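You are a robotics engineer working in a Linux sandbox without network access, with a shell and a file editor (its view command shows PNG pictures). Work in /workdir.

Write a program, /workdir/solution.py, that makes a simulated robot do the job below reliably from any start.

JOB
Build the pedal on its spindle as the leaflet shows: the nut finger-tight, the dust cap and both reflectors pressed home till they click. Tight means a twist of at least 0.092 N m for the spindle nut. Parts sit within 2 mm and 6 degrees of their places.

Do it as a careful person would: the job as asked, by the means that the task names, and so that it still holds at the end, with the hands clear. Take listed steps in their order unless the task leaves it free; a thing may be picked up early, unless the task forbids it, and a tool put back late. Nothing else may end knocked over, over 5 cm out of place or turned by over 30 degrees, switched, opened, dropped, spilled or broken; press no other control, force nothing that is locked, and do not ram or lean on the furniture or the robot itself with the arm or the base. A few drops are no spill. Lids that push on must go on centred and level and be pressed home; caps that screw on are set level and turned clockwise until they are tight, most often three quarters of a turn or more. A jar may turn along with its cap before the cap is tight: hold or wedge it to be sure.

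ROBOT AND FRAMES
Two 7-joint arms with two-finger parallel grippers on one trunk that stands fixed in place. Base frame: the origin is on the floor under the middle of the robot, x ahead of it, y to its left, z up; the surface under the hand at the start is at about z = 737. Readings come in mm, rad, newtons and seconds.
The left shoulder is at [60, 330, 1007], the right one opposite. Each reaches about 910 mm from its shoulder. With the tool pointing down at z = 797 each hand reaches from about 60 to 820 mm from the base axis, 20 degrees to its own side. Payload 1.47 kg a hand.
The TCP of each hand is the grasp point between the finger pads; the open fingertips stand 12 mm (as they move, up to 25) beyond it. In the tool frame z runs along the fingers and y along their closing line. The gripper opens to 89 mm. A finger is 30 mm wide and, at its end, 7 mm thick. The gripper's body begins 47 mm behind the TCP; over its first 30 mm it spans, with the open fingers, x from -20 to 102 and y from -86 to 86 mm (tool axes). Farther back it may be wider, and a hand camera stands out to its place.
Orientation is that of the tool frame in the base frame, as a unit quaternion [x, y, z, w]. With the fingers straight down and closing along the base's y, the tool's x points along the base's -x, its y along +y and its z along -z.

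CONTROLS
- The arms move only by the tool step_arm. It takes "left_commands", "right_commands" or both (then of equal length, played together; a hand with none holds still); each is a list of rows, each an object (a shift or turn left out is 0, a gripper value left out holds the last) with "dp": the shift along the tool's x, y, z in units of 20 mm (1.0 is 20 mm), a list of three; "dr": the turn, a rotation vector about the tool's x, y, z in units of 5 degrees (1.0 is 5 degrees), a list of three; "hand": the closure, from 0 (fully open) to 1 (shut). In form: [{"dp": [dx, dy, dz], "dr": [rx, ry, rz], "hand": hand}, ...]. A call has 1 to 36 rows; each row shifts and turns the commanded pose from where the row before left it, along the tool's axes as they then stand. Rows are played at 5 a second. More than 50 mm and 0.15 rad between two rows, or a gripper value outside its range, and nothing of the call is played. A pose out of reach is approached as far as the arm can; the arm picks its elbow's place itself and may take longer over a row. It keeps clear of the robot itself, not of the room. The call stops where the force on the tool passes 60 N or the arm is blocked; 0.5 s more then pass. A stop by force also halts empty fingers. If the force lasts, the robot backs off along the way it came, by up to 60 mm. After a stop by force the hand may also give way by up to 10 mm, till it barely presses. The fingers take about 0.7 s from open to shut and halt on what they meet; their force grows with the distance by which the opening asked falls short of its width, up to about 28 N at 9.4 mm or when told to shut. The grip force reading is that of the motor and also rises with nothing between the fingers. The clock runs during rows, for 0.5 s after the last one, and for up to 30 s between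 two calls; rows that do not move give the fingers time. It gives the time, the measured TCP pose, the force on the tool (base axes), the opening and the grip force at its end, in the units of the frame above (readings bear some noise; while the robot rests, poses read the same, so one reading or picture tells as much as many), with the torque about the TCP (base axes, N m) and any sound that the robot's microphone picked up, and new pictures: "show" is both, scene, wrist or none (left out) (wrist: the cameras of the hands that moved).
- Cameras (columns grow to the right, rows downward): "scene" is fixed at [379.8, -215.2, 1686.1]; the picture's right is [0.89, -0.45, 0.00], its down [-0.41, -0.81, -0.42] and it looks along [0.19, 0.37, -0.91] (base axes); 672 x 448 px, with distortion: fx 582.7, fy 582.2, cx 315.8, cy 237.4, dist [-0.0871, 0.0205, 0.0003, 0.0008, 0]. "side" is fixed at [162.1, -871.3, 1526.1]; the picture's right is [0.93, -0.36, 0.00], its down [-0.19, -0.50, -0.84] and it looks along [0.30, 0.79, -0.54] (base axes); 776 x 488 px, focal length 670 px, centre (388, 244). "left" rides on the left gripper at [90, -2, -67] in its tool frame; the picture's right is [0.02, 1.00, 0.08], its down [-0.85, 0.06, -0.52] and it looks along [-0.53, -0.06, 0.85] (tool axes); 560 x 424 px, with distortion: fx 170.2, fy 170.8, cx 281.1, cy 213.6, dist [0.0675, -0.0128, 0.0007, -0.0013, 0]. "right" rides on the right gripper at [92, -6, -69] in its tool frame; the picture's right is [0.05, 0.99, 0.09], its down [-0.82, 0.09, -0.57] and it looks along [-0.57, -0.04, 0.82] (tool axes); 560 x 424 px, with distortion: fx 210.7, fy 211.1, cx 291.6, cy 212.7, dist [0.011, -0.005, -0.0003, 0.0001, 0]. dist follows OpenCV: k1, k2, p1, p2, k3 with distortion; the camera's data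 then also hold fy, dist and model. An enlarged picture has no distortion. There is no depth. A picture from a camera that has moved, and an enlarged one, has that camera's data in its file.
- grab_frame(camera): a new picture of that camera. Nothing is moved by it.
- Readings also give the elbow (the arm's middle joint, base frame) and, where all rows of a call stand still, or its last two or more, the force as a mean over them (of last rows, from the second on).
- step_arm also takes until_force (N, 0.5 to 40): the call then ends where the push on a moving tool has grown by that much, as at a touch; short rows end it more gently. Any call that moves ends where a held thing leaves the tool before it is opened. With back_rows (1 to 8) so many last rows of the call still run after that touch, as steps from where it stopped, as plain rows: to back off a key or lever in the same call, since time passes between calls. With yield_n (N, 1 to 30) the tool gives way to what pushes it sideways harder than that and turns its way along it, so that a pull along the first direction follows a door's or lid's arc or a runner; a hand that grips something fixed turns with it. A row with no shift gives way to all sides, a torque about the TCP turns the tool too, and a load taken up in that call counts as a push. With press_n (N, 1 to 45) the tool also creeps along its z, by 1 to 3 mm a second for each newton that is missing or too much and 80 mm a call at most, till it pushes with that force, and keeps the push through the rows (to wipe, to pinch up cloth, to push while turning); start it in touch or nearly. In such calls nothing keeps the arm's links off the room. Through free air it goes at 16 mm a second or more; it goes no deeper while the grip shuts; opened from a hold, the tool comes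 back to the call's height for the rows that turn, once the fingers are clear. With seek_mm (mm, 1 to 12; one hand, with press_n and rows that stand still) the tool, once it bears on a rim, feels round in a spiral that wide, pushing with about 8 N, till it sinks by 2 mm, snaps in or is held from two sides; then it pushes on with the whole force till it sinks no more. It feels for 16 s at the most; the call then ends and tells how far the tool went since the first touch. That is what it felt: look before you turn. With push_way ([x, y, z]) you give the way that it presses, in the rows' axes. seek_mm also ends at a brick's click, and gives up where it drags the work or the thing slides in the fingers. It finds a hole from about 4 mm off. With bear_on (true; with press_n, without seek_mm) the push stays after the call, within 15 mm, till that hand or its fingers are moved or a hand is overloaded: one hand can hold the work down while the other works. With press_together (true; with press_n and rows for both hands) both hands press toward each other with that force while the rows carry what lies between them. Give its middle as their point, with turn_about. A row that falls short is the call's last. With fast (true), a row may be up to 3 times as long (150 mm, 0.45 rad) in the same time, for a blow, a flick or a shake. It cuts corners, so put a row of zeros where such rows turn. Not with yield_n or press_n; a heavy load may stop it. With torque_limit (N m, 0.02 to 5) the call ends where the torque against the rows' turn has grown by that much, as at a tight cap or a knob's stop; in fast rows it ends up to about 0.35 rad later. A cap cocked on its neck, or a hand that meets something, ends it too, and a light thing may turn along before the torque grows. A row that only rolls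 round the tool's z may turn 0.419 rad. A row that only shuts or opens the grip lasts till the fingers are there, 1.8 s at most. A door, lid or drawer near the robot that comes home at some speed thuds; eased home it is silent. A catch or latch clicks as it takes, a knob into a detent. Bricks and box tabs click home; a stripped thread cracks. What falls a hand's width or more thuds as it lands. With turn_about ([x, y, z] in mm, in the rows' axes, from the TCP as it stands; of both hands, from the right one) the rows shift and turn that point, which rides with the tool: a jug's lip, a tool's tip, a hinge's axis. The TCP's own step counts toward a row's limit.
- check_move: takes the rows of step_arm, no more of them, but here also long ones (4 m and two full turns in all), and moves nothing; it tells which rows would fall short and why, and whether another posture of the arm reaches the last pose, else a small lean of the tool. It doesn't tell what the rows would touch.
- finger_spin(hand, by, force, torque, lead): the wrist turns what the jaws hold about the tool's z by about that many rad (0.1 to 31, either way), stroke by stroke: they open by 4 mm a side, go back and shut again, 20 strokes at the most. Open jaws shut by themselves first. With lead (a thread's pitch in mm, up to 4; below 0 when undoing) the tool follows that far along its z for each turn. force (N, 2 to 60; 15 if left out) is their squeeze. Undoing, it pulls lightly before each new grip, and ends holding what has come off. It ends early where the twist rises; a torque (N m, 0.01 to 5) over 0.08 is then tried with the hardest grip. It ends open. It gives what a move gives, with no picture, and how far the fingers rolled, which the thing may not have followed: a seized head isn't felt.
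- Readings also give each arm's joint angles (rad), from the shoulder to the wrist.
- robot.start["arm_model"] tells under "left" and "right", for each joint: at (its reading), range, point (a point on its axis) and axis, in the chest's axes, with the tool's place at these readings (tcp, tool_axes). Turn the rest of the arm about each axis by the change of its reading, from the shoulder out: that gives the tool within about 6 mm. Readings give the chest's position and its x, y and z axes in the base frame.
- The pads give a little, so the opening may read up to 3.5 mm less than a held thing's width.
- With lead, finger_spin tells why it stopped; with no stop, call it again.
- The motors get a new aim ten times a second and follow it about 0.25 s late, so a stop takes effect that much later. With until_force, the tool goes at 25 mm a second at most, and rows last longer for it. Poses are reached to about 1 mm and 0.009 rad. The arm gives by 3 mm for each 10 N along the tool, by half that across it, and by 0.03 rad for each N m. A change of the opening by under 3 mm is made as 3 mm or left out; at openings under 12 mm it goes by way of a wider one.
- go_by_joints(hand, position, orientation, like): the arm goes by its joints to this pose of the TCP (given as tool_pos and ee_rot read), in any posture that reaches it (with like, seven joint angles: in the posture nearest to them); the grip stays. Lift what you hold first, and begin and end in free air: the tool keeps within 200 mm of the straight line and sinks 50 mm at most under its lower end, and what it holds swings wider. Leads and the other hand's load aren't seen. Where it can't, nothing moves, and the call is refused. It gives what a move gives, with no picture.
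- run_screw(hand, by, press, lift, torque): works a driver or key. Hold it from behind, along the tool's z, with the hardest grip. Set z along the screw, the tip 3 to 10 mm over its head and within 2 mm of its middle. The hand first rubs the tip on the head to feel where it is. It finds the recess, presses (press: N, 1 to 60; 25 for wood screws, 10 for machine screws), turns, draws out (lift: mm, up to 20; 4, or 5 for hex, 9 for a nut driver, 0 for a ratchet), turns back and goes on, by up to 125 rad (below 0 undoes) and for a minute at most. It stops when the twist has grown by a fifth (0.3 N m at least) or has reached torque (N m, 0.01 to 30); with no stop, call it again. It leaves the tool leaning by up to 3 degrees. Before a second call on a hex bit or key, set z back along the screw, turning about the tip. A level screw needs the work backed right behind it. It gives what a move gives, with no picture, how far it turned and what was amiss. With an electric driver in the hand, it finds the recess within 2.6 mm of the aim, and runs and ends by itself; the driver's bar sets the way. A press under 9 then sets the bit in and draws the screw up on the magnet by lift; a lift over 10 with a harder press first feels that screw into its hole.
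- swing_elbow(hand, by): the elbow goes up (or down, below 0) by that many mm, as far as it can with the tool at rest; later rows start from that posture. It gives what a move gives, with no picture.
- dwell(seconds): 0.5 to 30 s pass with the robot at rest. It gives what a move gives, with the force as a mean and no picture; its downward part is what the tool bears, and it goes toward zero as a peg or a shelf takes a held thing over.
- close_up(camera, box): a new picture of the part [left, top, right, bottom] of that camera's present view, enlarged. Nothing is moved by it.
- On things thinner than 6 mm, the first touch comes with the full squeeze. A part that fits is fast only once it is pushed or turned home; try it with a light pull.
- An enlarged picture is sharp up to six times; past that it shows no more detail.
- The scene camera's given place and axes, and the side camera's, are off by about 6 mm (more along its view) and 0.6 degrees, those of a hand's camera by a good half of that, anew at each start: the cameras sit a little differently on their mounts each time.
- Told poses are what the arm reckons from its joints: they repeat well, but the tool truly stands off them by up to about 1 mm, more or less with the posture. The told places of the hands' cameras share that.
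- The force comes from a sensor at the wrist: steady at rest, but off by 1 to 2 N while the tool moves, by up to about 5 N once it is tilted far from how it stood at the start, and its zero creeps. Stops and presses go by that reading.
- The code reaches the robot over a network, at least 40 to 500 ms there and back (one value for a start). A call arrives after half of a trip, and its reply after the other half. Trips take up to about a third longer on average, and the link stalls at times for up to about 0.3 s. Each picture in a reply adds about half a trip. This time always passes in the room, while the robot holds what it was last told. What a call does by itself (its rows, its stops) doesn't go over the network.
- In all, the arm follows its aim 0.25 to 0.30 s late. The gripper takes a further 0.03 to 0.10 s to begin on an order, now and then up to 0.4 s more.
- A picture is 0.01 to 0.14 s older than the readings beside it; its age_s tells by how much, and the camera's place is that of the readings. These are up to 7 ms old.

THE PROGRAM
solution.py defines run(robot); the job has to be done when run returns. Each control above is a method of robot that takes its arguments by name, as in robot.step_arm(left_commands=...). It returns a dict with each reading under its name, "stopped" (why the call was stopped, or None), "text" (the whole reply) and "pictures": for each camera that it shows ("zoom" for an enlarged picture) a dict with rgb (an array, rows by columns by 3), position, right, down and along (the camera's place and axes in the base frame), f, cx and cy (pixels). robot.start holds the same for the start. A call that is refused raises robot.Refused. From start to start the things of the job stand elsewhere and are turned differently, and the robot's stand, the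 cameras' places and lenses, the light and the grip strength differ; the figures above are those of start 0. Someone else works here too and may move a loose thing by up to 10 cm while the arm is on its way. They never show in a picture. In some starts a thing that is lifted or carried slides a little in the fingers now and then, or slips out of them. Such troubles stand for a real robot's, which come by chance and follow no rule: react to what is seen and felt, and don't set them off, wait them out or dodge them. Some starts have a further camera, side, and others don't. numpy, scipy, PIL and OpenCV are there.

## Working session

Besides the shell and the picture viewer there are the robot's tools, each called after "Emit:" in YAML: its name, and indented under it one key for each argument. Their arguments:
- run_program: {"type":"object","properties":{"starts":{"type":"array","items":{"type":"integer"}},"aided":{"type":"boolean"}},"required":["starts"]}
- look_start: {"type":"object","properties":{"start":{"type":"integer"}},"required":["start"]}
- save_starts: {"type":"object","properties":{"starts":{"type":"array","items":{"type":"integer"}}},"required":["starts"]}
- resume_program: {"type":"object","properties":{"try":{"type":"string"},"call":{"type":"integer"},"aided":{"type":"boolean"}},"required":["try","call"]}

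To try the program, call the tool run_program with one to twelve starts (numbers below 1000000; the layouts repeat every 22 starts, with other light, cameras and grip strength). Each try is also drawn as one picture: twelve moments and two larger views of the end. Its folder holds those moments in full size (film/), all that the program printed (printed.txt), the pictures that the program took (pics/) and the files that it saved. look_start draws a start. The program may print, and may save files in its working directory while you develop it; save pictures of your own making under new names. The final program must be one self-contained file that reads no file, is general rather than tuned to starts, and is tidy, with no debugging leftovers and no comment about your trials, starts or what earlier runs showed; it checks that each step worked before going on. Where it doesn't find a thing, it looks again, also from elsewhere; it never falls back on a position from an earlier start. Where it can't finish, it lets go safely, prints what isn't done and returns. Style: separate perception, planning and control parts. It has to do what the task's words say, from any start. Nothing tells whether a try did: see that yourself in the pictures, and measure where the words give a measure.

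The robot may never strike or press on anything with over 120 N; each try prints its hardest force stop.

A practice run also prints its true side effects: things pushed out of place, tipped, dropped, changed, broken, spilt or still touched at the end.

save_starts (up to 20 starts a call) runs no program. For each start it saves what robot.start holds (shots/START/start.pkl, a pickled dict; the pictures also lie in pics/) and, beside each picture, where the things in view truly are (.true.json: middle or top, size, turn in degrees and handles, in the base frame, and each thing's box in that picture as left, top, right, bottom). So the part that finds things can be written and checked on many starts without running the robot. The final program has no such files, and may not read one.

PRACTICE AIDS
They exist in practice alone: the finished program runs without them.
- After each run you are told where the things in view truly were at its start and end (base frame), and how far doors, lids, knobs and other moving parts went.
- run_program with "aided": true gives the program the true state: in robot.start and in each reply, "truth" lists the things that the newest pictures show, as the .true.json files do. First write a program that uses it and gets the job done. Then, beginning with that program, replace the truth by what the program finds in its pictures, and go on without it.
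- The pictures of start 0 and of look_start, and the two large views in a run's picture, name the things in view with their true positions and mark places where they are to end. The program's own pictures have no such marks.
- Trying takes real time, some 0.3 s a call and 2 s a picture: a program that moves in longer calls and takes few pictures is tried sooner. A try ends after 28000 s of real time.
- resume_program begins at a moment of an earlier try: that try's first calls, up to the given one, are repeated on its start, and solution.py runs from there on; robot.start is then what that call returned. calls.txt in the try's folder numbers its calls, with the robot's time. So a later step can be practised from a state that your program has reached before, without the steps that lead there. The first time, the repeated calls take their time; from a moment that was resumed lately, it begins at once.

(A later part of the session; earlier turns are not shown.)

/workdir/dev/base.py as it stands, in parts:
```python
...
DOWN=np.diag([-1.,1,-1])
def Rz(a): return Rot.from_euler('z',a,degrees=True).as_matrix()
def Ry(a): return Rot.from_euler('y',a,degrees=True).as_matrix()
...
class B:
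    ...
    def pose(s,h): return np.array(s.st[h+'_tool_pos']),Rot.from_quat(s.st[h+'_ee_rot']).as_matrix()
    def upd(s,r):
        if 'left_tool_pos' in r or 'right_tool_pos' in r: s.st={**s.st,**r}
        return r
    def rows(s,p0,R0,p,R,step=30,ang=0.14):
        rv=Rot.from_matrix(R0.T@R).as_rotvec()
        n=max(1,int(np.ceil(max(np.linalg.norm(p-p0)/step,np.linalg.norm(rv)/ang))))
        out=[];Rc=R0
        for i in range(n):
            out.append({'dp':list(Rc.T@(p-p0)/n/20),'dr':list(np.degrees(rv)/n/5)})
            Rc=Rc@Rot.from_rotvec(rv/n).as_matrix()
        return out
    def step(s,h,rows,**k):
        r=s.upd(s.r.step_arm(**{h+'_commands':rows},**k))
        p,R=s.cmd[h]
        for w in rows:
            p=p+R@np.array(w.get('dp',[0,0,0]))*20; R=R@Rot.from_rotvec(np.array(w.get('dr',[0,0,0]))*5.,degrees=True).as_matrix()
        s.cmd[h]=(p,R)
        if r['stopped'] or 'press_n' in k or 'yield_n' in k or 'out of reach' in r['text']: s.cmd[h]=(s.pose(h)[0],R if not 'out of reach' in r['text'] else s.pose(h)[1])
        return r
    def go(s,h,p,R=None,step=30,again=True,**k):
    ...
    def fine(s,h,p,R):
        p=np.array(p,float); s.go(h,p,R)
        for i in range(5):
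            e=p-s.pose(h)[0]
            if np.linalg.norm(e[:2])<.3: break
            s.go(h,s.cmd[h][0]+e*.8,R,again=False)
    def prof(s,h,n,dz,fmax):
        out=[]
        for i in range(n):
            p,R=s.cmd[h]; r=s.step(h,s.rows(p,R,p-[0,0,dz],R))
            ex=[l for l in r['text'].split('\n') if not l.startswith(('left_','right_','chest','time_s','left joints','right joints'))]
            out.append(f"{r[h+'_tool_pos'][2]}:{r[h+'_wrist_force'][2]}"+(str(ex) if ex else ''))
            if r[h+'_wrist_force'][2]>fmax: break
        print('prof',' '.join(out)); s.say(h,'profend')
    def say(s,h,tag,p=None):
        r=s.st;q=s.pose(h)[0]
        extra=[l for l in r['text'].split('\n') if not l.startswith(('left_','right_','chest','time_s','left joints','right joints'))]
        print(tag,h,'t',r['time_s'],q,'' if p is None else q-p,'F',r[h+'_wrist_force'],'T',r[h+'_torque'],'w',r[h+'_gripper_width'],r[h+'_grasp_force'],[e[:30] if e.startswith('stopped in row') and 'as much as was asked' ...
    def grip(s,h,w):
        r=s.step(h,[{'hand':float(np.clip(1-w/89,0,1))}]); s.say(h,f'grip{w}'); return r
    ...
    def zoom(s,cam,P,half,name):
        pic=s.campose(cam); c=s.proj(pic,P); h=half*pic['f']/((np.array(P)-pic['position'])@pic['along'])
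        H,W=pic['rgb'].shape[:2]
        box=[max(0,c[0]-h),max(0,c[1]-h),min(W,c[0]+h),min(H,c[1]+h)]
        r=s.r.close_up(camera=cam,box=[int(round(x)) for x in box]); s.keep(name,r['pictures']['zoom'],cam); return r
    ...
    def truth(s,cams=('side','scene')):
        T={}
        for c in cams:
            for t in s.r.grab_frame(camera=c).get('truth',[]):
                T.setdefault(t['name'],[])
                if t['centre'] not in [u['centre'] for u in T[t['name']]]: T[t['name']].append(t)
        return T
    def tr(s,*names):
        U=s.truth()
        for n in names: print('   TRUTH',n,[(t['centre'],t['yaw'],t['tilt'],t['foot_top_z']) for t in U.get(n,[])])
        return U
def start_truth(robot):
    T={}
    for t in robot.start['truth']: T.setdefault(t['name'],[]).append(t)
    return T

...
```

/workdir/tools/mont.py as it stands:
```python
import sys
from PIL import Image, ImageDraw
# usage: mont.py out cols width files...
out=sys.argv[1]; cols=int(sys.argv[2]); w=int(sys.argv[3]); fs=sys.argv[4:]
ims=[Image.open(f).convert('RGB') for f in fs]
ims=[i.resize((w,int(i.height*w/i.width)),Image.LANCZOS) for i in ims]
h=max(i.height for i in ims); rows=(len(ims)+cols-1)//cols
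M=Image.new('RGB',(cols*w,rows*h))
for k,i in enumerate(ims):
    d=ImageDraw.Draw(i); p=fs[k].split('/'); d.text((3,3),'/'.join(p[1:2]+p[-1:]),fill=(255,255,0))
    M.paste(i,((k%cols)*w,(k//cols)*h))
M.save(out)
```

View /tmp/m.png

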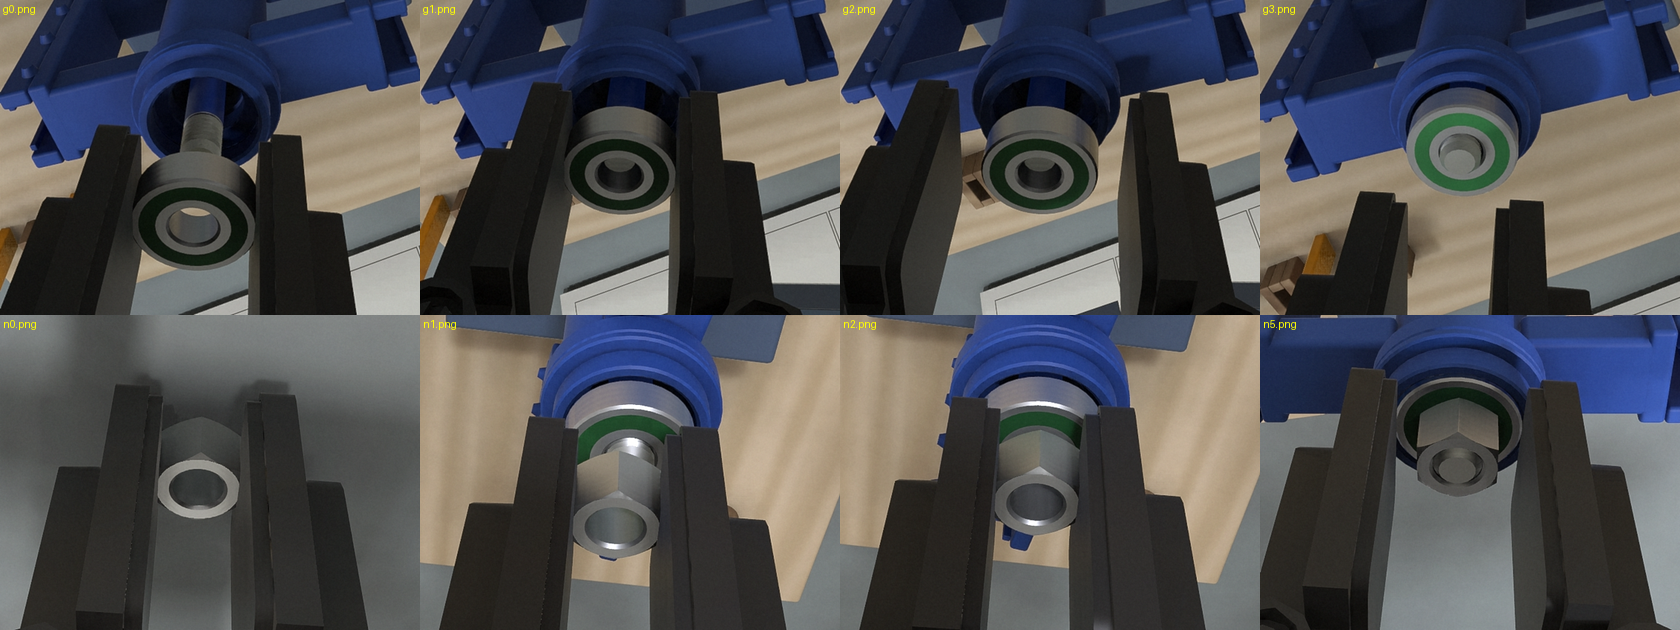

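```bash
cd /workdir; sed -i "s/'left joints','right joints')/'left joints','right joints','XX')/" dev/base.py; cat > dev/e4.py <<'EOF'
def run(robot):
    b=B(robot); T=b.truth(); tr=b.tr
    h='left'
    sp=np.array([661,-0.3,879.])
    b.go(h,[sp[0],sp[1],930]); print(b.st['left_joint angles'])
    R=b.pose(h)[1]; yaw=np.degrees(np.arctan2(-R[1,0],-R[0,0]))%360; print(yaw)
    if yaw>340: yaw-=360
    for y in np.linspace(yaw,40,4): b.go(h,[sp[0],sp[1],930],Rz(y)@DOWN)
    R=Rz(40)@DOWN
    t=T['dust cap'][0]; c=np.array(t['centre']); z=t['foot_top_z'][0]+5+24.8
    b.grip(h,48)
    b.go(h,[c[0],c[1],930],R); b.go(h,[c[0],c[1],z+10],R); b.fine(h,[c[0],c[1],z],R); b.grip(h,24);b.zoom(h,c,30,f'c0')
    b.go(h,[c[0],c[1],920],R); b.fine(h,[sp[0],sp[1],915],R); tr('dust cap'); b.zoom(h,sp,30,f'c1')
    b.go(h,[sp[0],sp[1],905],R)
    b.prof(h,40,1.5,40); tr('dust cap'); b.zoom(h,sp,30,f'c2')
    b.go(h,b.pose(h)[0]+[0,0,.5],R,again=False); b.grip(h,45)
    b.go(h,[sp[0],sp[1],940],R); b.go(h,[sp[0]-60,sp[1]-50,900],R); b.zoom(h,sp,30,f'c3')
    b.go(h,[500,250,1000],R); U=tr('dust cap','pedal body')
    h='right'
    for k,t in enumerate(T['pedal reflector']):
        c=np.array(t['centre']); z=t['foot_top_z'][1]-12+25
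        R=Rz(t['yaw']-90)@DOWN
        b.grip(h,18)
        b.go(h,[c[0],c[1],960],R); b.go(h,[c[0],c[1],z+20],R); b.fine(h,[c[0],c[1],z],R); b.grip(h,0);b.zoom(h,c,35,f'r{k}0')
        b.go(h,[c[0],c[1],960],R)
        U=tr('pedal body'); yaw=U['pedal body'][0]['yaw']; R=Rz(yaw+90)@DOWN
        s=sp+Rz(yaw)@[41.0*(-1)**k,0,0]
        b.go(h,[s[0],s[1],960],R); b.fine(h,[s[0],s[1],928],R); b.zoom(h,[s[0],s[1],860],25,f'r{k}1'); tr('pedal reflector')
        b.prof(h,30,2,12); b.zoom(h,[s[0],s[1],860],25,f'r{k}2'); tr('pedal reflector','pedal body')
        b.go(h,b.pose(h)[0]+[0,0,.5],R,again=False); b.grip(h,16)
        b.go(h,b.pose(h)[0]+[0,0,18],R); b.grip(h,0)
        b.prof(h,30,2,35); b.zoom(h,[s[0],s[1],860],25,f'r{k}3'); tr('pedal reflector','pedal body')
        b.go(h,[s[0],s[1],960],R)
    b.go(h,[500,-250,1000],R)
EOF
cat dev/base.py dev/e4.py > solution.py
```

```text
(no output)
```

Emit:
resume_program:
  try: "012_start2"
  call: 320
  aided: true

```text
start 2: the program ran to its end; ended at 640 s after 215 calls; force stops 0; side effects: none; picture: runs/013_start2/film.png
truly, at the start (base frame, mm): pedal seal middle [673.0, 143.0, 758.0], turned 71.0 degrees; red sealed bearing middle [606.0, 143.0, 759.0], turned -91.0 degrees; pedal body middle [616.0, 237.0, 777.0], turned -144.0 degrees; green sealed bearing middle [603.0, -141.0, 760.0], turned 87.0 degrees; spindle nut middle [518.0, 87.0, 741.0], turned 93.0 degrees; dust cap middle [516.0, 159.0, 747.0], turned 60.0 degrees; pedal reflector middle [754.0, -125.0, 774.0], turned 80.0 degrees; pedal reflector middle [759.0, -168.0, 774.0], turned 72.0 degrees; spindle block middle [659.0, 1.0, 814.0], turned -91.0 degrees; pedal board middle [688.0, 0.0, 750.0], turned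 -91.0 degrees
truly, at the end (base frame, mm): pedal body middle [664.0, -2.0, 829.0], turned -103.0 degrees; dust cap middle [664.0, -2.0, 876.0], turned 117.0 degrees; pedal reflector middle [307.0, -102.0, 739.0], turned -85.0 degrees; pedal reflector middle [400.0, 3.0, 739.0], turned 175.0 degrees; spindle block middle [664.0, -2.0, 814.0], turned -91.0 degrees; pedal board middle [693.0, -3.0, 750.0], turned -91.0 degrees
m is stretched; short by 19.0 mm and 0.017 rad)']
go right t 602.1 [672.1  17.6 928. ] [  2.78 -17.22   0.06] F [0.5, 0.0, -0.1] T [0.01, 0.07, -0.02] w 4.8 26.3 ['right hand out of reach, approached as far as the arm can: row 1 (row 1: the arm is stretched; short by 18.0 mm and 0.017 rad)']
go right t 602.9 [670.4  20.6 927.5] [  1.48 -14.98  -0.5 ] F [0.6, 0.2, 0.2] T [-0.01, 0.09, -0.02] w 4.8 26.5 ['right hand out of reach, approached as far as the arm can: row 1 (row 1: the arm is stretched; short by 15.0 mm and 0.017 rad)']
go right t 603.7 [669.3  23.  927.8] [  0.72 -13.18  -0.1 ] F [0.5, 0.0, 0.0] T [0.02, 0.08, -0.02] w 4.8 26.3 ['right hand out of reach, approached as far as the arm can: row 1 (row 1: the arm is stretched; short by 13.0 mm and 0.017 rad)']
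   TRUTH pedal reflector [([307.0, -102.0, 739.0], -85.0, 90, [737.0, 742.0]), ([672.0, 22.0, 889.0], 80.0, 0, [864.0, 915.0])]
prof 925.7:0.5 923.3:0.0 921.1:0.3 921.0:2.7 920.9:5.2 920.9:7.5 920.8:9.5 920.8:11.5 920.9:12.6
profend right t 611.8 [669.4  23.4 920.9]  F [-1.1, -1.1, 12.6] T [-0.02, 0.23, -0.01] w 4.8 26.1 []
   TRUTH pedal reflector [([307.0, -102.0, 739.0], -85.0, 90, [737.0, 742.0]), ([673.0, 22.0, 883.0], 80.0, 0, [857.0, 908.0])]
   TRUTH pedal body [([664.0, -2.0, 829.0], -100.0, 1, [788.0, 870.0])]
grip16 right t 614.1 [668.7  23.4 920.7]  F [0.5, -0.1, 0.2] T [0.02, 0.08, -0.02] w 15.9 0.0 []
go right t 616.1 [667.   22.  937.5] [-1.7 -1.4 -1.2] F [0.5, -0.1, 0.0] T [0.03, 0.08, -0.03] w 15.9 0.1 ['right hand out of reach, approached as far as the arm can: row 1 (row 1: the arm is stretched; short by 5.0 mm and 0.0 rad)']
grip0 right t 617.1 [667.   22.1 937.5]  F [0.4, 0.0, -0.2] T [0.01, 0.06, -0.03] w 0.0 22.7 []
prof 935.5:0.1 934.1:0.1 932.9:2.0 932.7:5.0 932.6:6.4 932.5:8.9 932.4:10.7 932.3:13.3 932.2:15.0 932.2:16.9 932.1:18.0 932.1:19.6 932.2:21.3 931.8:23.7 931.9:25.5 931.8:27.6 931.8:29.3 931.4:31.6 931.2:33.2 931.2:34.6 931.0:35.2
profend right t 633.9 [669.3  30.6 931. ]  F [-0.3, 6.1, 35.2] T [0.26, 0.06, -0.05] w 0.0 22.0 []
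   TRUTH pedal reflector [([307.0, -102.0, 739.0], -85.0, 90, [737.0, 742.0]), ([674.0, 27.0, 882.0], 79.0, 12, [857.0, 908.0])]
   TRUTH pedal body [([664.0, -2.0, 829.0], -104.0, 1, [788.0, 870.0])]
go right t 635.3 [666.2  31.4 932.4] [ -1.92  -8.68 -27.6 ] F [1.6, 0.7, 5.9] T [0.03, 0.0, -0.02] w 0.0 22.2 ['right hand out of reach, approached as far as the arm can: row 2 (row 2: the arm is stretched; short by 12.0 mm and 0.0 rad)']
```

```bash
cd /workdir/runs/013*; head -27 printed.txt | cut -c1-560; python3 ../../tools/mont.py /tmp/m.png 4 420 c[0-3].png r0[0-3].png
```

```text
[0.497, 0.88, 0.019, 0.846, -0.023, 1.415, 0.236]
164.12869376736094
grip48 left t 470.3 [661.3  -0.8 929.5]  F [-0.2, 0.4, 0.1] T [-0.07, -0.04, 0.0] w 48.1 0.0 []
grip24 left t 480.7 [515.6 159.4 766.8]  F [-0.2, 0.6, 0.0] T [-0.1, -0.04, 0.0] w 31.4 22.8 []
   TRUTH dust cap [([661.0, 0.0, 896.0], 60.0, 0, [885.0, 906.0])]
prof 904.0:0.0 902.3:-0.3 900.7:-0.1 899.7:-0.1 898.4:1.7 895.8:0.0 895.5:0.5 895.5:2.9 895.5:5.5 895.3:6.7 895.3:9.3 895.2:9.5 895.2:10.8 894.8:12.8 893.7:13.1 892.5:13.7 891.3:14.1 890.5:15.2 890.1:15.5 888.8:16.1 888.4:18.2 888.4:19.9 888.3:20.8 888.1:22.9 888.1:24.1 887.8:25.8 887.6:27.5 887.4:28.4 887.0:30.0 887.1:32.3 887.1:33.5 887.1:35.8 887.1:37.2 887.0:38.3 886.7:40.4
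profend left t 515.4 [664.3  -1.3 886.7]  F [-9.6, 6.3, 40.4] T [0.36, 0.53, 0.0] w 31.4 22.1 []
   TRUTH dust cap [([664.0, -2.0, 876.0], 60.0, 0, [865.0, 886.0])]
grip45 left t 517.8 [663.9  -1.3 887.1]  F [-0.3, 0.5, -0.1] T [-0.07, -0.04, 0.0] w 44.4 0.0 []
   TRUTH dust cap [([663.0, -2.0, 876.0], 59.0, 0, [866.0, 886.0])]
   TRUTH pedal body [([663.0, -2.0, 829.0], -101.0, 0, [789.0, 869.0])]
grip18 right t 524.7 [ 501.3 -250.2 1000.1]  F [0.3, 0.1, 0.3] T [-0.01, 0.05, -0.02] w 18.5 0.1 []
go right t 528.1 [ 724.8 -140.8  964.5] [-31.2 -13.8   4.5] F [0.1, 0.2, 0.2] T [-0.02, 0.02, -0.02] w 18.5 0.1 ['right hand out of reach, approached as far as the arm can: row 9 (row 9: the arm is stretched; short by 5.0 mm and 0.0 rad)']
go right t 529.8 [ 752.1 -129.5  840.6] [-3.9 -2.5  7.6] F [0.3, -0.2, -0.1] T [0.02, 0.03, -0.01] w 18.5 0.1 ['right hand out of reach, approached as far as the arm can: row 5 (row 5: the arm is stretched; short by 10.0 mm and 0.0 rad)']
go right t 533.2 [ 756.  -127.7  809.6] [-0.48 -1.26 -5.64] F [0.3, 0.1, 0.0] T [-0.01, 0.06, -0.02] w 18.5 0.0 ['right hand out of reach, approached as far as the arm can: row 1 (row 1: the arm is stretched; short by 4.0 mm and 0.0 rad)']
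go right t 534.9 [ 754.1 -127.8  812.9] [-3.5  -1.14  0.42] F [0.4, 0.0, 0.1] T [0.0, 0.05, -0.02] w 18.5 0.0 ['right hand out of reach, approached as far as the arm can: row 1 (row 1: the arm is stretched; short by 4.0 mm and 0.0 rad)']
grip0 right t 537.6 [ 754.1 -127.8  812.8]  F [0.4, 0.1, 0.1] T [-0.02, 0.06, -0.02] w 4.8 26.2 []
go right t 539.7 [ 752.5 -128.2  832.4] [  -3.5   -1.2 -127.6] F [0.3, 0.2, 0.2] T [-0.02, 0.06, -0.03] w 4.8 26.4 ['right hand out of reach, approached as far as the arm can: row 1 (row 1: the arm is stretched; short by 9.0 mm and 0.0 rad)']
   TRUTH pedal body [([663.0, -2.0, 829.0], -101.0, 0, [789.0, 869.0])]
   TRUTH pedal reflector [([658.0, -43.0, 889.0], 79.0, 0, [864.0, 915.0]), ([763.0, -171.0, 774.0], 72.0, 0, [749.0, 800.0])]
prof 926.8:0.1 924.8:0.1 922.4:0.3 921.2:1.7 921.1:4.6 921.0:7.0 921.0:9.2 920.9:11.5 921.0:12.7
profend right t 557.1 [654.1 -39.6 921. ]  F [-1.4, -1.1, 12.7] T [-0.1, 0.21, -0.02] w 4.8 26.8 []
   TRUTH pedal reflector [([659.0, -42.0, 883.0], 79.0, 0, [857.0, 908.0]), ([763.0, -171.0, 774.0], 72.0, 0, [749.0, 800.0])]
   TRUTH pedal body [([664.0, -2.0, 829.0], -100.0, 1, [788.0, 870.0])]
grip16 right t 559.4 [653.4 -40.5 921.6]  F [0.4, 0.0, 0.2] T [0.0, 0.06, -0.02] w 15.9 0.1 ['heard: thud']
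grip0 right t 561.2 [653.4 -41.1 940. ]  F [0.2, -0.1, -0.1] T [0.02, 0.03, -0.03] w 0.0 22.6 []
prof 938.1:0.0 935.7:-0.2 934.8:0.2 932.3:0.1 930.0:0.3 928.2:0.0 925.7:0.2 923.8:0.2 922.4:0.2 920.4:0.1 918.1:0.2 915.9:0.0 914.0:0.3 911.7:0.2 910.5:0.2 908.5:0.2 906.3:0.2 904.2:0.0 901.6:0.1 899.8:0.1 897.4:0.1 896.7:0.1 894.2:0.1 892.3:0.2 889.8:0.1 888.0:0.0 885.7:0.3 883.7:0.4 881.7:0.6 881.5:3.0
```

View /tmp/m.png

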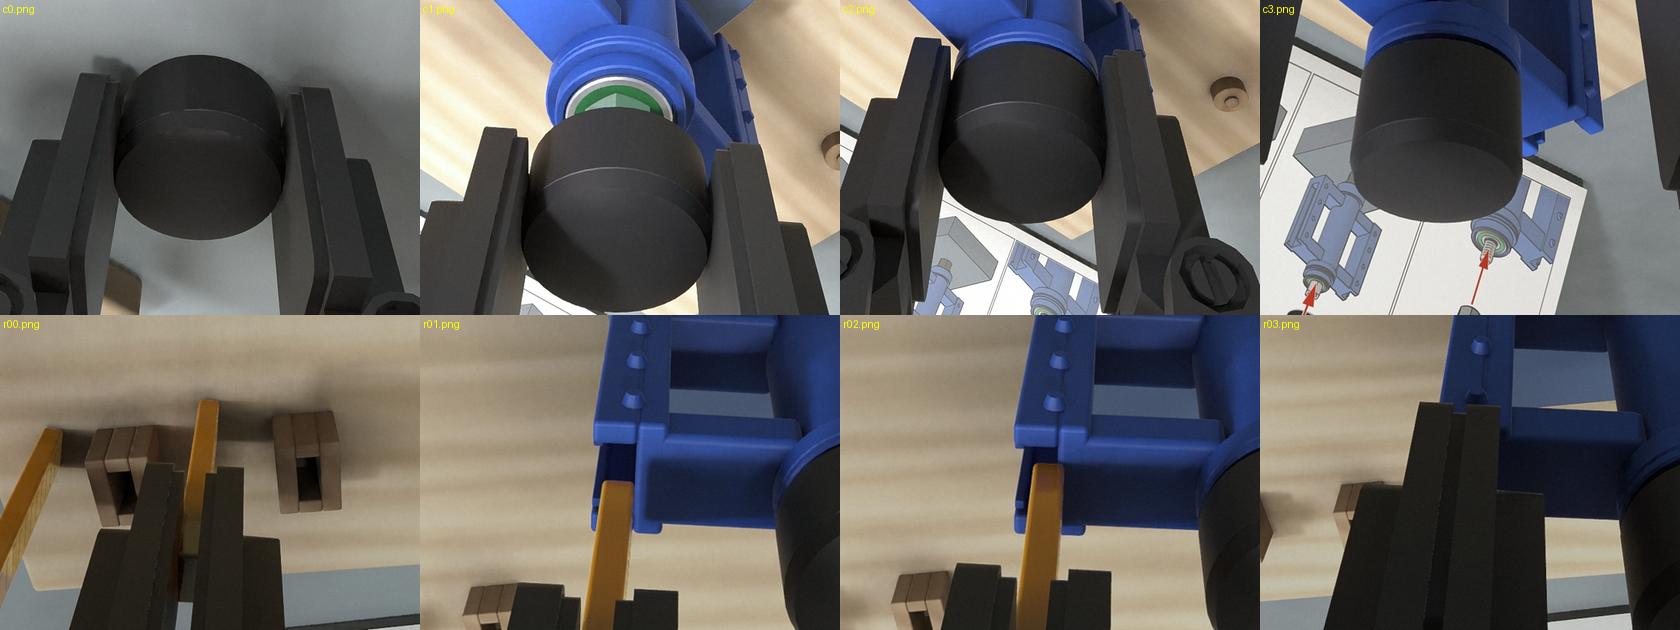

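```bash
cd /workdir
grep -n "close_up" runs/013*/calls.txt | sed -n '18,26p' | tr '\n' ';'
cat > dev/e3.py <<'EOF'
def push(b,h,zend,fmax,dz=2.5):
    out=[]
    F0=np.array(b.st[h+'_wrist_force'])
    for i in range(60):
        F=np.array(b.st[h+'_wrist_force'])-F0
        if F[2]>fmax or b.pose(h)[0][2]<zend: break
        p,R=b.cmd[h]; r=b.step(h,b.rows(p,R,p+[F[0]*.2,F[1]*.2,-dz],R,step=1.3))
        F=np.array(b.st[h+'_wrist_force'])-F0
        out.append(f"{r[h+'_tool_pos'][2]}:{F[2]:.1f}({F[0]:.0f},{F[1]:.0f})"+(' HEARD' if 'heard' in r['text'] else ''))
    print(' '.join(out), b.cmd[h][0]-b.pose(h)[0])
def run(robot):
    b=B(robot); T=start_truth(robot); t0=time.time()
    sp=np.array([659.3,0.4,879])
    h='left'; tr=b.tr
    b.go(h,[500,250,1000],Rz(80)@DOWN)
    b.go(h,[500,250,1000],Rz(160)@DOWN)
    for k,name in enumerate(['pedal seal','red sealed bearing']):
        R=Rz(160 if k else 140)@DOWN@Ry(42); print(R[:,2])
        t=b.truth()[name][0]; c=np.array(t['centre']); off=R@[-9.5,0,19.5]
        b.grip(h,36)
        b.go(h,c+[0,0,150]-off,R); b.go(h,c-off,R,step=12); b.grip(h,10); b.zoom(h,c,30,f'r{k}a')
        b.go(h,c+[0,0,10]-off,R,step=3);b.go(h,c+[0,0,150]-off,R); b.fine(h,sp+[0,0,15]-off,R); tr(name)
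        b.go(h,sp+[0,0,-40]-off,R,step=4,until_force=4)
        push(b,h,(sp-off)[2]-95,11)
        b.zoom(h,sp-[0,0,85],40,f'r{k}c'); tr(name)
        b.go(h,b.pose(h)[0],R,again=False)
        b.grip(h,36)
        b.go(h,sp+[0,0,25]-off,R); tr(name,'spindle block')
EOF
cat dev/base.py dev/e3.py > solution.py
```

```text
389:389 520.4 s close_up;405:405 538.0 s close_up;418:418 549.5 s close_up;430:430 557.1 s close_up;467:467 585.3 s close_up;478:478 595.1 s close_up;489:489 603.8 s close_up;501:501 611.8 s close_up;530:530 634.0 s close_up;
```

Emit:
run_program:
  starts: [2]
  aided: true

```text
start 2: the program ran to its end; ended at 82 s after 81 calls; force stops 0; side effects: none; picture: runs/014_start2/film.png
truly, at the start (base frame, mm): pedal seal middle [673.0, 143.0, 758.0], turned 71.0 degrees; red sealed bearing middle [606.0, 143.0, 759.0], turned -91.0 degrees; pedal body middle [616.0, 237.0, 777.0], turned -144.0 degrees; green sealed bearing middle [603.0, -141.0, 760.0], turned 87.0 degrees; spindle nut middle [518.0, 87.0, 741.0], turned 93.0 degrees; dust cap middle [516.0, 159.0, 747.0], turned 60.0 degrees; pedal reflector middle [754.0, -125.0, 774.0], turned 80.0 degrees; pedal reflector middle [759.0, -168.0, 774.0], turned 72.0 degrees; spindle block middle [659.0, 1.0, 814.0], turned -91.0 degrees; pedal board middle [688.0, 0.0, 750.0], turned -91.0 degrees
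truly, at the end (base frame, mm): pedal seal middle [659.0, 0.0, 804.0], turned 70.0 degrees; red sealed bearing middle [659.0, 0.0, 809.0], turned -91.0 degrees; pedal body middle [618.0, 238.0, 777.0], turned -145.0 degrees; green sealed bearing middle [603.0, -141.0, 760.0], turned 87.0 degrees; spindle nut middle [518.0, 87.0, 741.0], turned 93.0 degrees; dust cap middle [516.0, 159.0, 747.0], turned 60.0 degrees; pedal reflector middle [754.0, -125.0, 774.0], turned 80.0 degrees; pedal reflector middle [759.0, -168.0, 774.0], turned 72.0 degrees; spindle block middle [659.0, 0.0, 814.0], turned -91.0 degrees; pedal board middle [688.0, 0.0, 750.0], turned -91.0 degrees; pedal leaflet middle [942.0, 45.0, 865.0], turned -88.0 degrees
[ 0.51 -0.43 -0.74]
grip36 left t 6.6 [500.4 249.6 999.9]  F [-0.2, -0.1, -0.3] T [0.0, -0.03, 0.0] w 35.5 0.1 []
grip10 left t 12.8 [669.2 146.1 780.3]  F [-2.1, -0.4, 4.7] T [0.37, 0.17, 0.19] w 23.7 27.9 []
   TRUTH pedal seal [([659.0, 0.0, 893.0], 70.0, 1, [891.0, 895.0])]
go left t 22.1 [654.1   3.9 860.3] [-0.61 -0.35  0.45] F [-0.9, -0.2, 0.0] T [0.02, -0.09, 0.07] w 23.7 27.7 []
858.3:0.0(-0,0) 856.1:-0.1(0,-0) 852.8:0.1(0,0) 850.4:-0.2(0,-0) 848.7:0.1(0,-0) 847.1:2.6(-0,0) 845.7:3.6(-1,0) 845.6:6.5(-1,1) 844.7:7.5(-1,0) 842.6:8.4(-0,1) 840.7:8.3(0,-0) 839.6:10.8(-2,1) 837.0:10.8(-1,1) 835.0:10.8(-1,1) 832.5:11.0(-1,1) 830.5:10.8(-1,1) 827.5:10.1(-0,0) 826.4:12.5(-2,1) [ -2.05   1.29 -11.55]
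   TRUTH pedal seal [([660.0, 0.0, 805.0], 70.0, 1, [803.0, 807.0])]
grip36 left t 42.5 [654.5   3.9 827.5]  F [-0.8, -0.1, 0.1] T [0.01, -0.08, 0.06] w 35.9 0.1 []
   TRUTH pedal seal [([659.0, 0.0, 805.0], 70.0, 0, [803.0, 807.0])]
   TRUTH spindle block [([659.0, 0.0, 814.0], -91.0, 0, [749.0, 879.0])]
[ 0.63 -0.23 -0.74]
grip36 left t 46.3 [655.1   3.8 925.2]  F [-0.6, -0.2, 0.0] T [0.02, -0.07, 0.05] w 35.9 0.1 []
grip10 left t 52.5 [601.2 144.6 780.5]  F [-1.0, 0.0, 1.2] T [0.05, -0.07, 0.01] w 23.7 27.8 []
   TRUTH red sealed bearing [([659.0, 1.0, 894.0], -91.0, 0, [891.0, 897.0])]
go left t 62.3 [654.2   2.4 860.4] [ 0.53 -0.05  0.55] F [-0.8, 0.1, 0.2] T [-0.01, -0.06, 0.01] w 23.7 28.0 []
857.5:-0.2(0,0) 855.4:-0.1(0,0) 853.3:-0.1(-0,0) 849.8:-0.2(0,0) 847.7:0.0(0,-0) 845.2:-0.3(0,0) 843.4:-0.1(0,-0) 841.2:-0.1(-0,0) 838.7:-0.1(-0,-0) 835.2:1.0(-1,0) 834.6:2.6(-0,-1) 834.4:5.1(-0,-0) 834.3:7.6(-2,0) 834.1:10.5(-3,1) 833.1:11.6(-1,-0) [ -1.89   0.53 -10.75]
   TRUTH red sealed bearing [([660.0, 0.0, 812.0], -90.0, 1, [809.0, 816.0])]
grip36 left t 79.5 [654.2   2.  833.7]  F [-0.9, 0.0, 0.2] T [0.0, -0.08, 0.02] w 35.9 0.0 []
   TRUTH red sealed bearing [([659.0, 0.0, 809.0], -91.0, 5, [805.0, 813.0])]
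   TRUTH spindle block [([659.0, 0.0, 814.0], -91.0, 0, [749.0, 879.0])]
```

```bash
cd /workdir; sed -n '1,/print(. ..join(out), b.cmd/p' dev/e3.py >> dev/base.py; cat > dev/e4.py <<'EOF'
def run(robot):
    b=B(robot); T=b.truth(); tr=b.tr
    h='left'
    sp=np.array([663.3,-2,879.]); R=Rz(40)@DOWN
    b.go(h,[sp[0]-60,sp[1]-50,930],R); b.grip(h,8); b.go(h,[sp[0],sp[1],930],R); b.go(h,[sp[0],sp[1],913],R)
    b.step(h,[{}]*15,press_n=25); b.say(h,'press'); tr('dust cap')
    b.upd(robot.dwell(seconds=.5)); b.say(h,'dwell')
    b.step(h,[{}]*15,press_n=44,yield_n=2); b.say(h,'press'); tr('dust cap'); print(b.st['left_ee_rot'])
    b.upd(robot.dwell(seconds=.5)); b.say(h,'dwell')
    b.go(h,[sp[0],sp[1],930],R); b.go(h,[sp[0],sp[1],913],R); push(b,h,880,45)
    b.go(h,[sp[0],sp[1],930],R); U=tr('dust cap','pedal body')
    b.go(h,[500,250,1000],R)
    h='right'
    b.go(h,[500,-250,1000],Rz(-100)@DOWN);b.go(h,[500,-250,1000],Rz(-180)@DOWN)
    for k,t in enumerate(U['pedal reflector']):
        c=np.array(t['centre']); c[2]=t['foot_top_z'][1]-7
        R=Rz(t['yaw']+90)@DOWN@Ry(22); o=np.array([-3,0,17])
        b.grip(h,18)
        b.go(h,c+[0,0,130]-R@o,R); b.go(h,c+[0,0,20]-R@o,R); b.fine(h,c-R@o,R); b.grip(h,0);b.zoom(h,c,35,f'r{k}0')
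        b.go(h,c+[0,0,150]-R@o,R)
        U=tr('pedal body'); yaw=U['pedal body'][0]['yaw']; R=Rz(yaw+270)@DOWN@Ry(22)
        s=np.array(U['pedal body'][0]['centre'])+Rz(yaw)@[42*(-1)**k,0,0]; s[2]=857
        b.go(h,s+[0,0,90]-R@o,R); b.fine(h,s+[0,0,46]-R@o,R); b.zoom(h,s,25,f'r{k}1'); tr('pedal reflector')
        b.step(h,[{}]*10,press_n=8,seek_mm=3); b.say(h,'seek'); b.zoom(h,s,25,f'r{k}2'); tr('pedal reflector','pedal body')
        b.go(h,b.pose(h)[0]+[0,0,.5],R,again=False); b.grip(h,16)
        b.go(h,b.pose(h)[0]+[0,0,30],R); b.grip(h,0);tr('pedal reflector')
        push(b,h,850,40); b.zoom(h,s,25,f'r{k}3'); tr('pedal reflector','pedal body')
        b.go(h,s+[0,0,90]-R@o,R)
    b.go(h,[500,-250,1000],R)
EOF
cat dev/base.py dev/e4.py > solution.py
```

```text
(no output)
```

Emit:
resume_program:
  try: "013_start2"
  call: 388
  aided: true

```text
start 2: the program ran to its end; ended at 800 s after 252 calls; force stops 0; side effects: none; picture: runs/015_start2/film.png
truly, at the start (base frame, mm): pedal seal middle [673.0, 143.0, 758.0], turned 71.0 degrees; red sealed bearing middle [606.0, 143.0, 759.0], turned -91.0 degrees; pedal body middle [616.0, 237.0, 777.0], turned -144.0 degrees; green sealed bearing middle [603.0, -141.0, 760.0], turned 87.0 degrees; spindle nut middle [518.0, 87.0, 741.0], turned 93.0 degrees; dust cap middle [516.0, 159.0, 747.0], turned 60.0 degrees; pedal reflector middle [754.0, -125.0, 774.0], turned 80.0 degrees; pedal reflector middle [759.0, -168.0, 774.0], turned 72.0 degrees; spindle block middle [659.0, 1.0, 814.0], turned -91.0 degrees; pedal board middle [688.0, 0.0, 750.0], turned -91.0 degrees
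truly, at the end (base frame, mm): pedal body middle [660.0, -6.0, 829.0], turned -103.0 degrees; green sealed bearing middle [660.0, -6.0, 866.0], turned 10.0 degrees; spindle nut middle [660.0, -6.0, 874.0], turned 107.0 degrees; dust cap middle [660.0, -6.0, 875.0], turned 57.0 degrees; pedal reflector middle [651.0, -46.0, 833.0], turned 77.0 degrees; pedal reflector middle [838.0, 60.0, 739.0], turned 2.0 degrees; spindle block middle [660.0, -6.0, 814.0], turned -91.0 degrees; pedal board middle [689.0, -7.0, 750.0], turned -91.0 degrees
 body [([665.0, -4.0, 829.0], -93.0, 1, [788.0, 870.0])]
grip18 right t 686.5 [654.4 -43.9 963.8]  F [0.3, 0.2, 0.2] T [-0.01, 0.07, -0.04] w 18.1 0.1 ['stops so far: 4']
grip0 right t 699.1 [ 760.1 -171.1  809.9]  F [0.2, 0.4, 0.1] T [-0.03, 0.04, -0.06] w 4.8 26.3 ['stops so far: 4']
   TRUTH pedal body [([660.0, -6.0, 829.0], -96.0, 1, [788.0, 870.0])]
   TRUTH pedal reflector [([656.0, -47.0, 832.0], 84.0, 1, [806.0, 857.0]), ([660.0, 34.0, 884.0], 87.0, 0, [858.0, 909.0])]
seek right t 725.1 [665.8  35.8 917.7]  F [-0.2, 1.3, 7.1] T [0.03, 0.16, -0.05] w 4.8 26.6 ['the right tool went since the first touch: [1.8, -0.4, -1.0]', 'stops so far: 4']
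   TRUTH pedal reflector [([653.0, -47.0, 832.0], 80.0, 1, [807.0, 858.0]), ([664.0, 34.0, 882.0], 88.0, 1, [857.0, 908.0]), ([652.0, -47.0, 832.0], 80.0, 1, [807.0, 858.0])]
   TRUTH pedal body [([660.0, -6.0, 829.0], -100.0, 1, [788.0, 870.0])]
grip16 right t 727.7 [665.2  34.4 918. ]  F [0.5, 0.5, 0.0] T [-0.04, 0.09, -0.05] w 15.9 0.0 ['stops so far: 4']
grip0 right t 730.5 [665.5  34.9 947.5]  F [0.3, 0.5, -0.1] T [-0.04, 0.04, -0.05] w 0.0 22.4 ['stops so far: 4']
   TRUTH pedal reflector [([652.0, -47.0, 832.0], 80.0, 0, [807.0, 858.0]), ([838.0, 60.0, 739.0], 2.0, 90, [737.0, 742.0])]
945.2:0.2(-0,-0) 942.2:0.5(0,-0) 940.2:0.1(0,-0) 937.7:0.2(0,-0) 934.6:0.2(0,-0) 932.6:0.4(0,-0) 929.5:0.2(-0,-0) 926.9:0.2(0,0) 924.4:0.2(0,-0) 922.4:0.2(0,-0) 919.4:0.1(0,-0) 916.6:0.2(0,-0) 914.2:0.3(0,-0) 911.1:0.1(0,-0) 909.1:0.3(0,-0) 906.7:0.3(0,-0) 903.8:0.2(0,-0) 901.6:0.4(0,-0) 898.9:0.3(0,-0) 896.1:0.0(0,-0) 894.1:0.3(0,-0) 891.0:0.3(0,-0) 889.0:0.2(0,-0) 885.7:0.2(0,-0) 885.1:3.1(0,0) 885.0:5.1(-0,0) 885.0:7.6(-2,-0) 885.0:10.7(-1,-1) 884.9:13.0(-2,-1) 884.9:16.1(-2,-2) 884.9:17.9(-2,-1) 884.9:20.9(-2,-2) 884.8:23.2(-4,-2) 884.8:25.7(-3,-2) 884.8:27.8(-2,-1) 884.7:31.0(-3,-2) 884.7:33.1(-4,-2) 884.6:36.0(-3,-2) 884.6:38.1(-3,-1) 885.2:3.4(-1,-0) 885.2:6.2(-2,-1) 885.0:8.5(-2,-1) 885.0:11.5(-3,-2) 884.9:13.7(-3,-2) 884.8:16.6(-3,-2) 884.8:18.4(-3,-1) 884.8:21.7(-3,-2) 884.7:24.0(-4,-2) 884.7:26.3(-3,-2) 884.7:28.6(-4,-3) 884.6:31.0(-3,-2) 884.6:33.2(-3,-2) 884.6:36.1(-3,-2) 884.5:38.2(-3,-2) 885.1:3.6(-1,-1) 885.1:6.3(-2,-1) 885.1:8.5(-3,-2) 885.0:11.4(-3,-2) 885.0:13.4(-3,-2) 884.9:16.6(-3,-2) [ -2.56  -1.6  -12.3 ]
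   TRUTH pedal reflector [([651.0, -46.0, 833.0], 76.0, 1, [807.0, 858.0]), ([838.0, 60.0, 739.0], 2.0, 90, [737.0, 742.0])]
   TRUTH pedal body [([660.0, -6.0, 829.0], -104.0, 1, [788.0, 870.0])]
```

```bash
cd /workdir/runs/015*; head -21 printed.txt | cut -c1-900
```

```text
grip8 left t 522.5 [603.1 -52.1 930. ]  F [-0.1, 0.4, -0.1] T [-0.05, -0.03, -0.01] w 7.0 0.0 []
press left t 528.1 [664.7  -2.8 910.4]  F [-7.4, 4.4, 25.8] T [0.11, 0.26, -0.02] w 7.8 1.0 []
   TRUTH dust cap [([665.0, -2.0, 876.0], 59.0, 0, [865.0, 886.0])]
dwell left t 529.4 [664.7  -2.9 910.3]  F [-7.1, 4.2, 25.8] T [0.12, 0.28, -0.01] w 7.8 1.2 []
press left t 533.5 [663.9  -2.5 910.1]  F [-1.8, 1.2, 3.0] T [-0.02, 0.06, 0.01] w 7.8 0.5 ['heard: snap', 'stops so far: 1', 'stopped in row 15 (left hand): the arm was blocked (hand on something outside); the commanded pose is now the measured one']
   TRUTH dust cap [([664.0, -2.0, 875.0], 59.0, 0, [864.0, 885.0])]
[-0.343, 0.939, -0.006, 0.005]
dwell left t 534.7 [663.9  -2.4 910.1]  F [-1.1, 1.0, 2.6] T [-0.03, 0.06, 0.0] w 7.0 1.2 ['stops so far: 1']
910.5:-0.5(0,0) 910.0:2.4(-0,0) 909.9:5.0(-1,0) 909.9:7.3(-2,1) 909.8:10.8(-1,1) 909.7:13.1(-2,0) 909.7:16.6(-3,1) 909.7:18.6(-2,1) 909.6:20.8(-3,2) 909.6:23.8(-3,2) 909.5:26.0(-3,2) 909.5:27.8(-3,2) 909.3:31.4(-4,2) 909.2:33.5(-3,2) 909.2:35.7(-4,2) 909.1:38.8(-4,3) 908.9:40.6(-3,3) 909.9:3.4(-0,-0) 910.1:5.1(-1,-0) 909.9:8.7(-1,0) 909.9:10.9(-2,0) 909.9:13.5(-2,1) 909.8:16.8(-3,1) 909.7:19.0(-4,2) 909.7:21.4(-4,2) 909.3:24.3(-5,2) 909.2:26.8(-5,3) 909.1:28.3(-4,3) 909.0:31.6(-5,3) 908.8:36.1(-7,5) 909.0:36.8(-4,3) 908.9:39.1(-5,3) 908.9:41.0(-4,3) 910.1:2.9(1,-1) 910.0:1.8(0,0) 909.9:4.1(-0,0) 910.2:6.5(-1,1) 910.2:9.1(-3,2) 910.1:11.0(-2,1) 910.1:14.3(-3,2) 910.0:16.6(-4,2) 909.9:19.5(-4,3) 909.7:22.0(-5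,4) 909.4:24.6(-6,4) 909.3:27.7(-6,4) 909.1:29.3(-5,3) 908.5:32.2(-8,6) 908.7:35.1(-6,4) 908.5:36.9(-5,5) 908.4:39.6(-4,4) 909.6:3.4(-0,-0) 909.6:1.4(0,0) 909.5:3.0(-0,1) 909.5:6.6(-1,
   TRUTH dust cap [([666.0, -3.0, 875.0], 58.0, 0, [864.0, 885.0])]
   TRUTH pedal body [([666.0, -3.0, 829.0], -101.0, 0, [789.0, 869.0])]
grip18 right t 619.1 [ 499.8 -249.8 1000. ]  F [0.5, 0.2, 0.0] T [-0.02, 0.07, -0.03] w 18.5 0.1 ['stops so far: 4']
grip0 right t 632.2 [ 757.3 -128.4  809.4]  F [0.4, 0.1, 0.4] T [0.01, 0.08, -0.04] w 4.8 26.6 ['stops so far: 4']
   TRUTH pedal body [([666.0, -3.0, 829.0], -101.0, 0, [789.0, 869.0])]
   TRUTH pedal reflector [([657.0, -46.0, 884.0], 79.0, 0, [858.0, 909.0]), ([764.0, -172.0, 774.0], 72.0, 0, [749.0, 800.0])]
seek right t 648.9 [660.7 -43.4 885.5]  F [-0.4, 0.3, 1.3] T [0.0, 0.08, 0.02] w 5.2 26.6 ['the right tool went since the first touch: [2.8, 0.8, -30.6]', 'stops so far: 4', 'stopped in row 10 (right hand): it sank and bears again, or is held from two sides; the commanded pose is now the measured one']
   TRUTH pedal reflector [([662.0, -45.0, 850.0], 83.0, 2, [825.0, 876.0]), ([764.0, -173.0, 774.0], 72.0, 0, [749.0, 800.0])]
   TRUTH pedal body [([665.0, -4.0, 829.0], -95.0, 1, [788.0, 870.0])]
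grip16 right t 651.1 [661.1 -43.7 886. ]  F [0.4, -0.3, 0.7] T [0.02, 0.08, -0.03] w 15.9 0.0 ['stops so far: 4']
grip0 right t 653.9 [661.1 -42.7 916.4]  F [0.4, 0.1, 0.1] T [0.01, 0.06, -0.04] w 0.0 22.6 ['stops so far: 4']
   TRUTH pedal reflector [([662.0, -44.0, 833.0], 85.0, 0, [808.0, 859.0]), ([764.0, -173.0, 774.0], 72.0, 0, [749.0, 800.0])]
```

```bash
cd /workdir/runs/015*; sed -n 22,23p printed.txt | cut -c1-700
```

```text
913.7:-0.1(0,0) 911.3:-0.1(0,0) 908.9:0.1(0,-0) 905.7:0.2(0,0) 903.6:0.1(0,0) 900.7:0.0(0,0) 897.3:0.1(0,0) 895.8:0.1(0,0) 892.7:0.3(-0,0) 890.5:0.1(0,0) 887.2:-0.1(-0,0) 885.7:2.9(-0,-0) 884.7:4.8(-1,-0) HEARD 884.7:7.0(-0,-1) 884.6:10.0(-2,-0) 884.5:11.8(-1,-1) 884.4:15.8(-3,-2) 884.4:17.9(-3,-2) 884.3:21.3(-3,-2) 884.3:23.5(-3,-2) 884.2:26.2(-2,-1) 884.2:28.9(-3,-2) 884.4:31.7(-3,-2) 884.3:34.4(-4,-2) 884.2:36.2(-3,-2) 884.2:39.9(-5,-3) 884.1:42.0(-3,-2) [ -6.5   -4.24 -35.6 ]
   TRUTH pedal reflector [([663.0, -45.0, 831.0], 87.0, 1, [805.0, 857.0]), ([764.0, -172.0, 774.0], 72.0, 0, [749.0, 800.0])]
```

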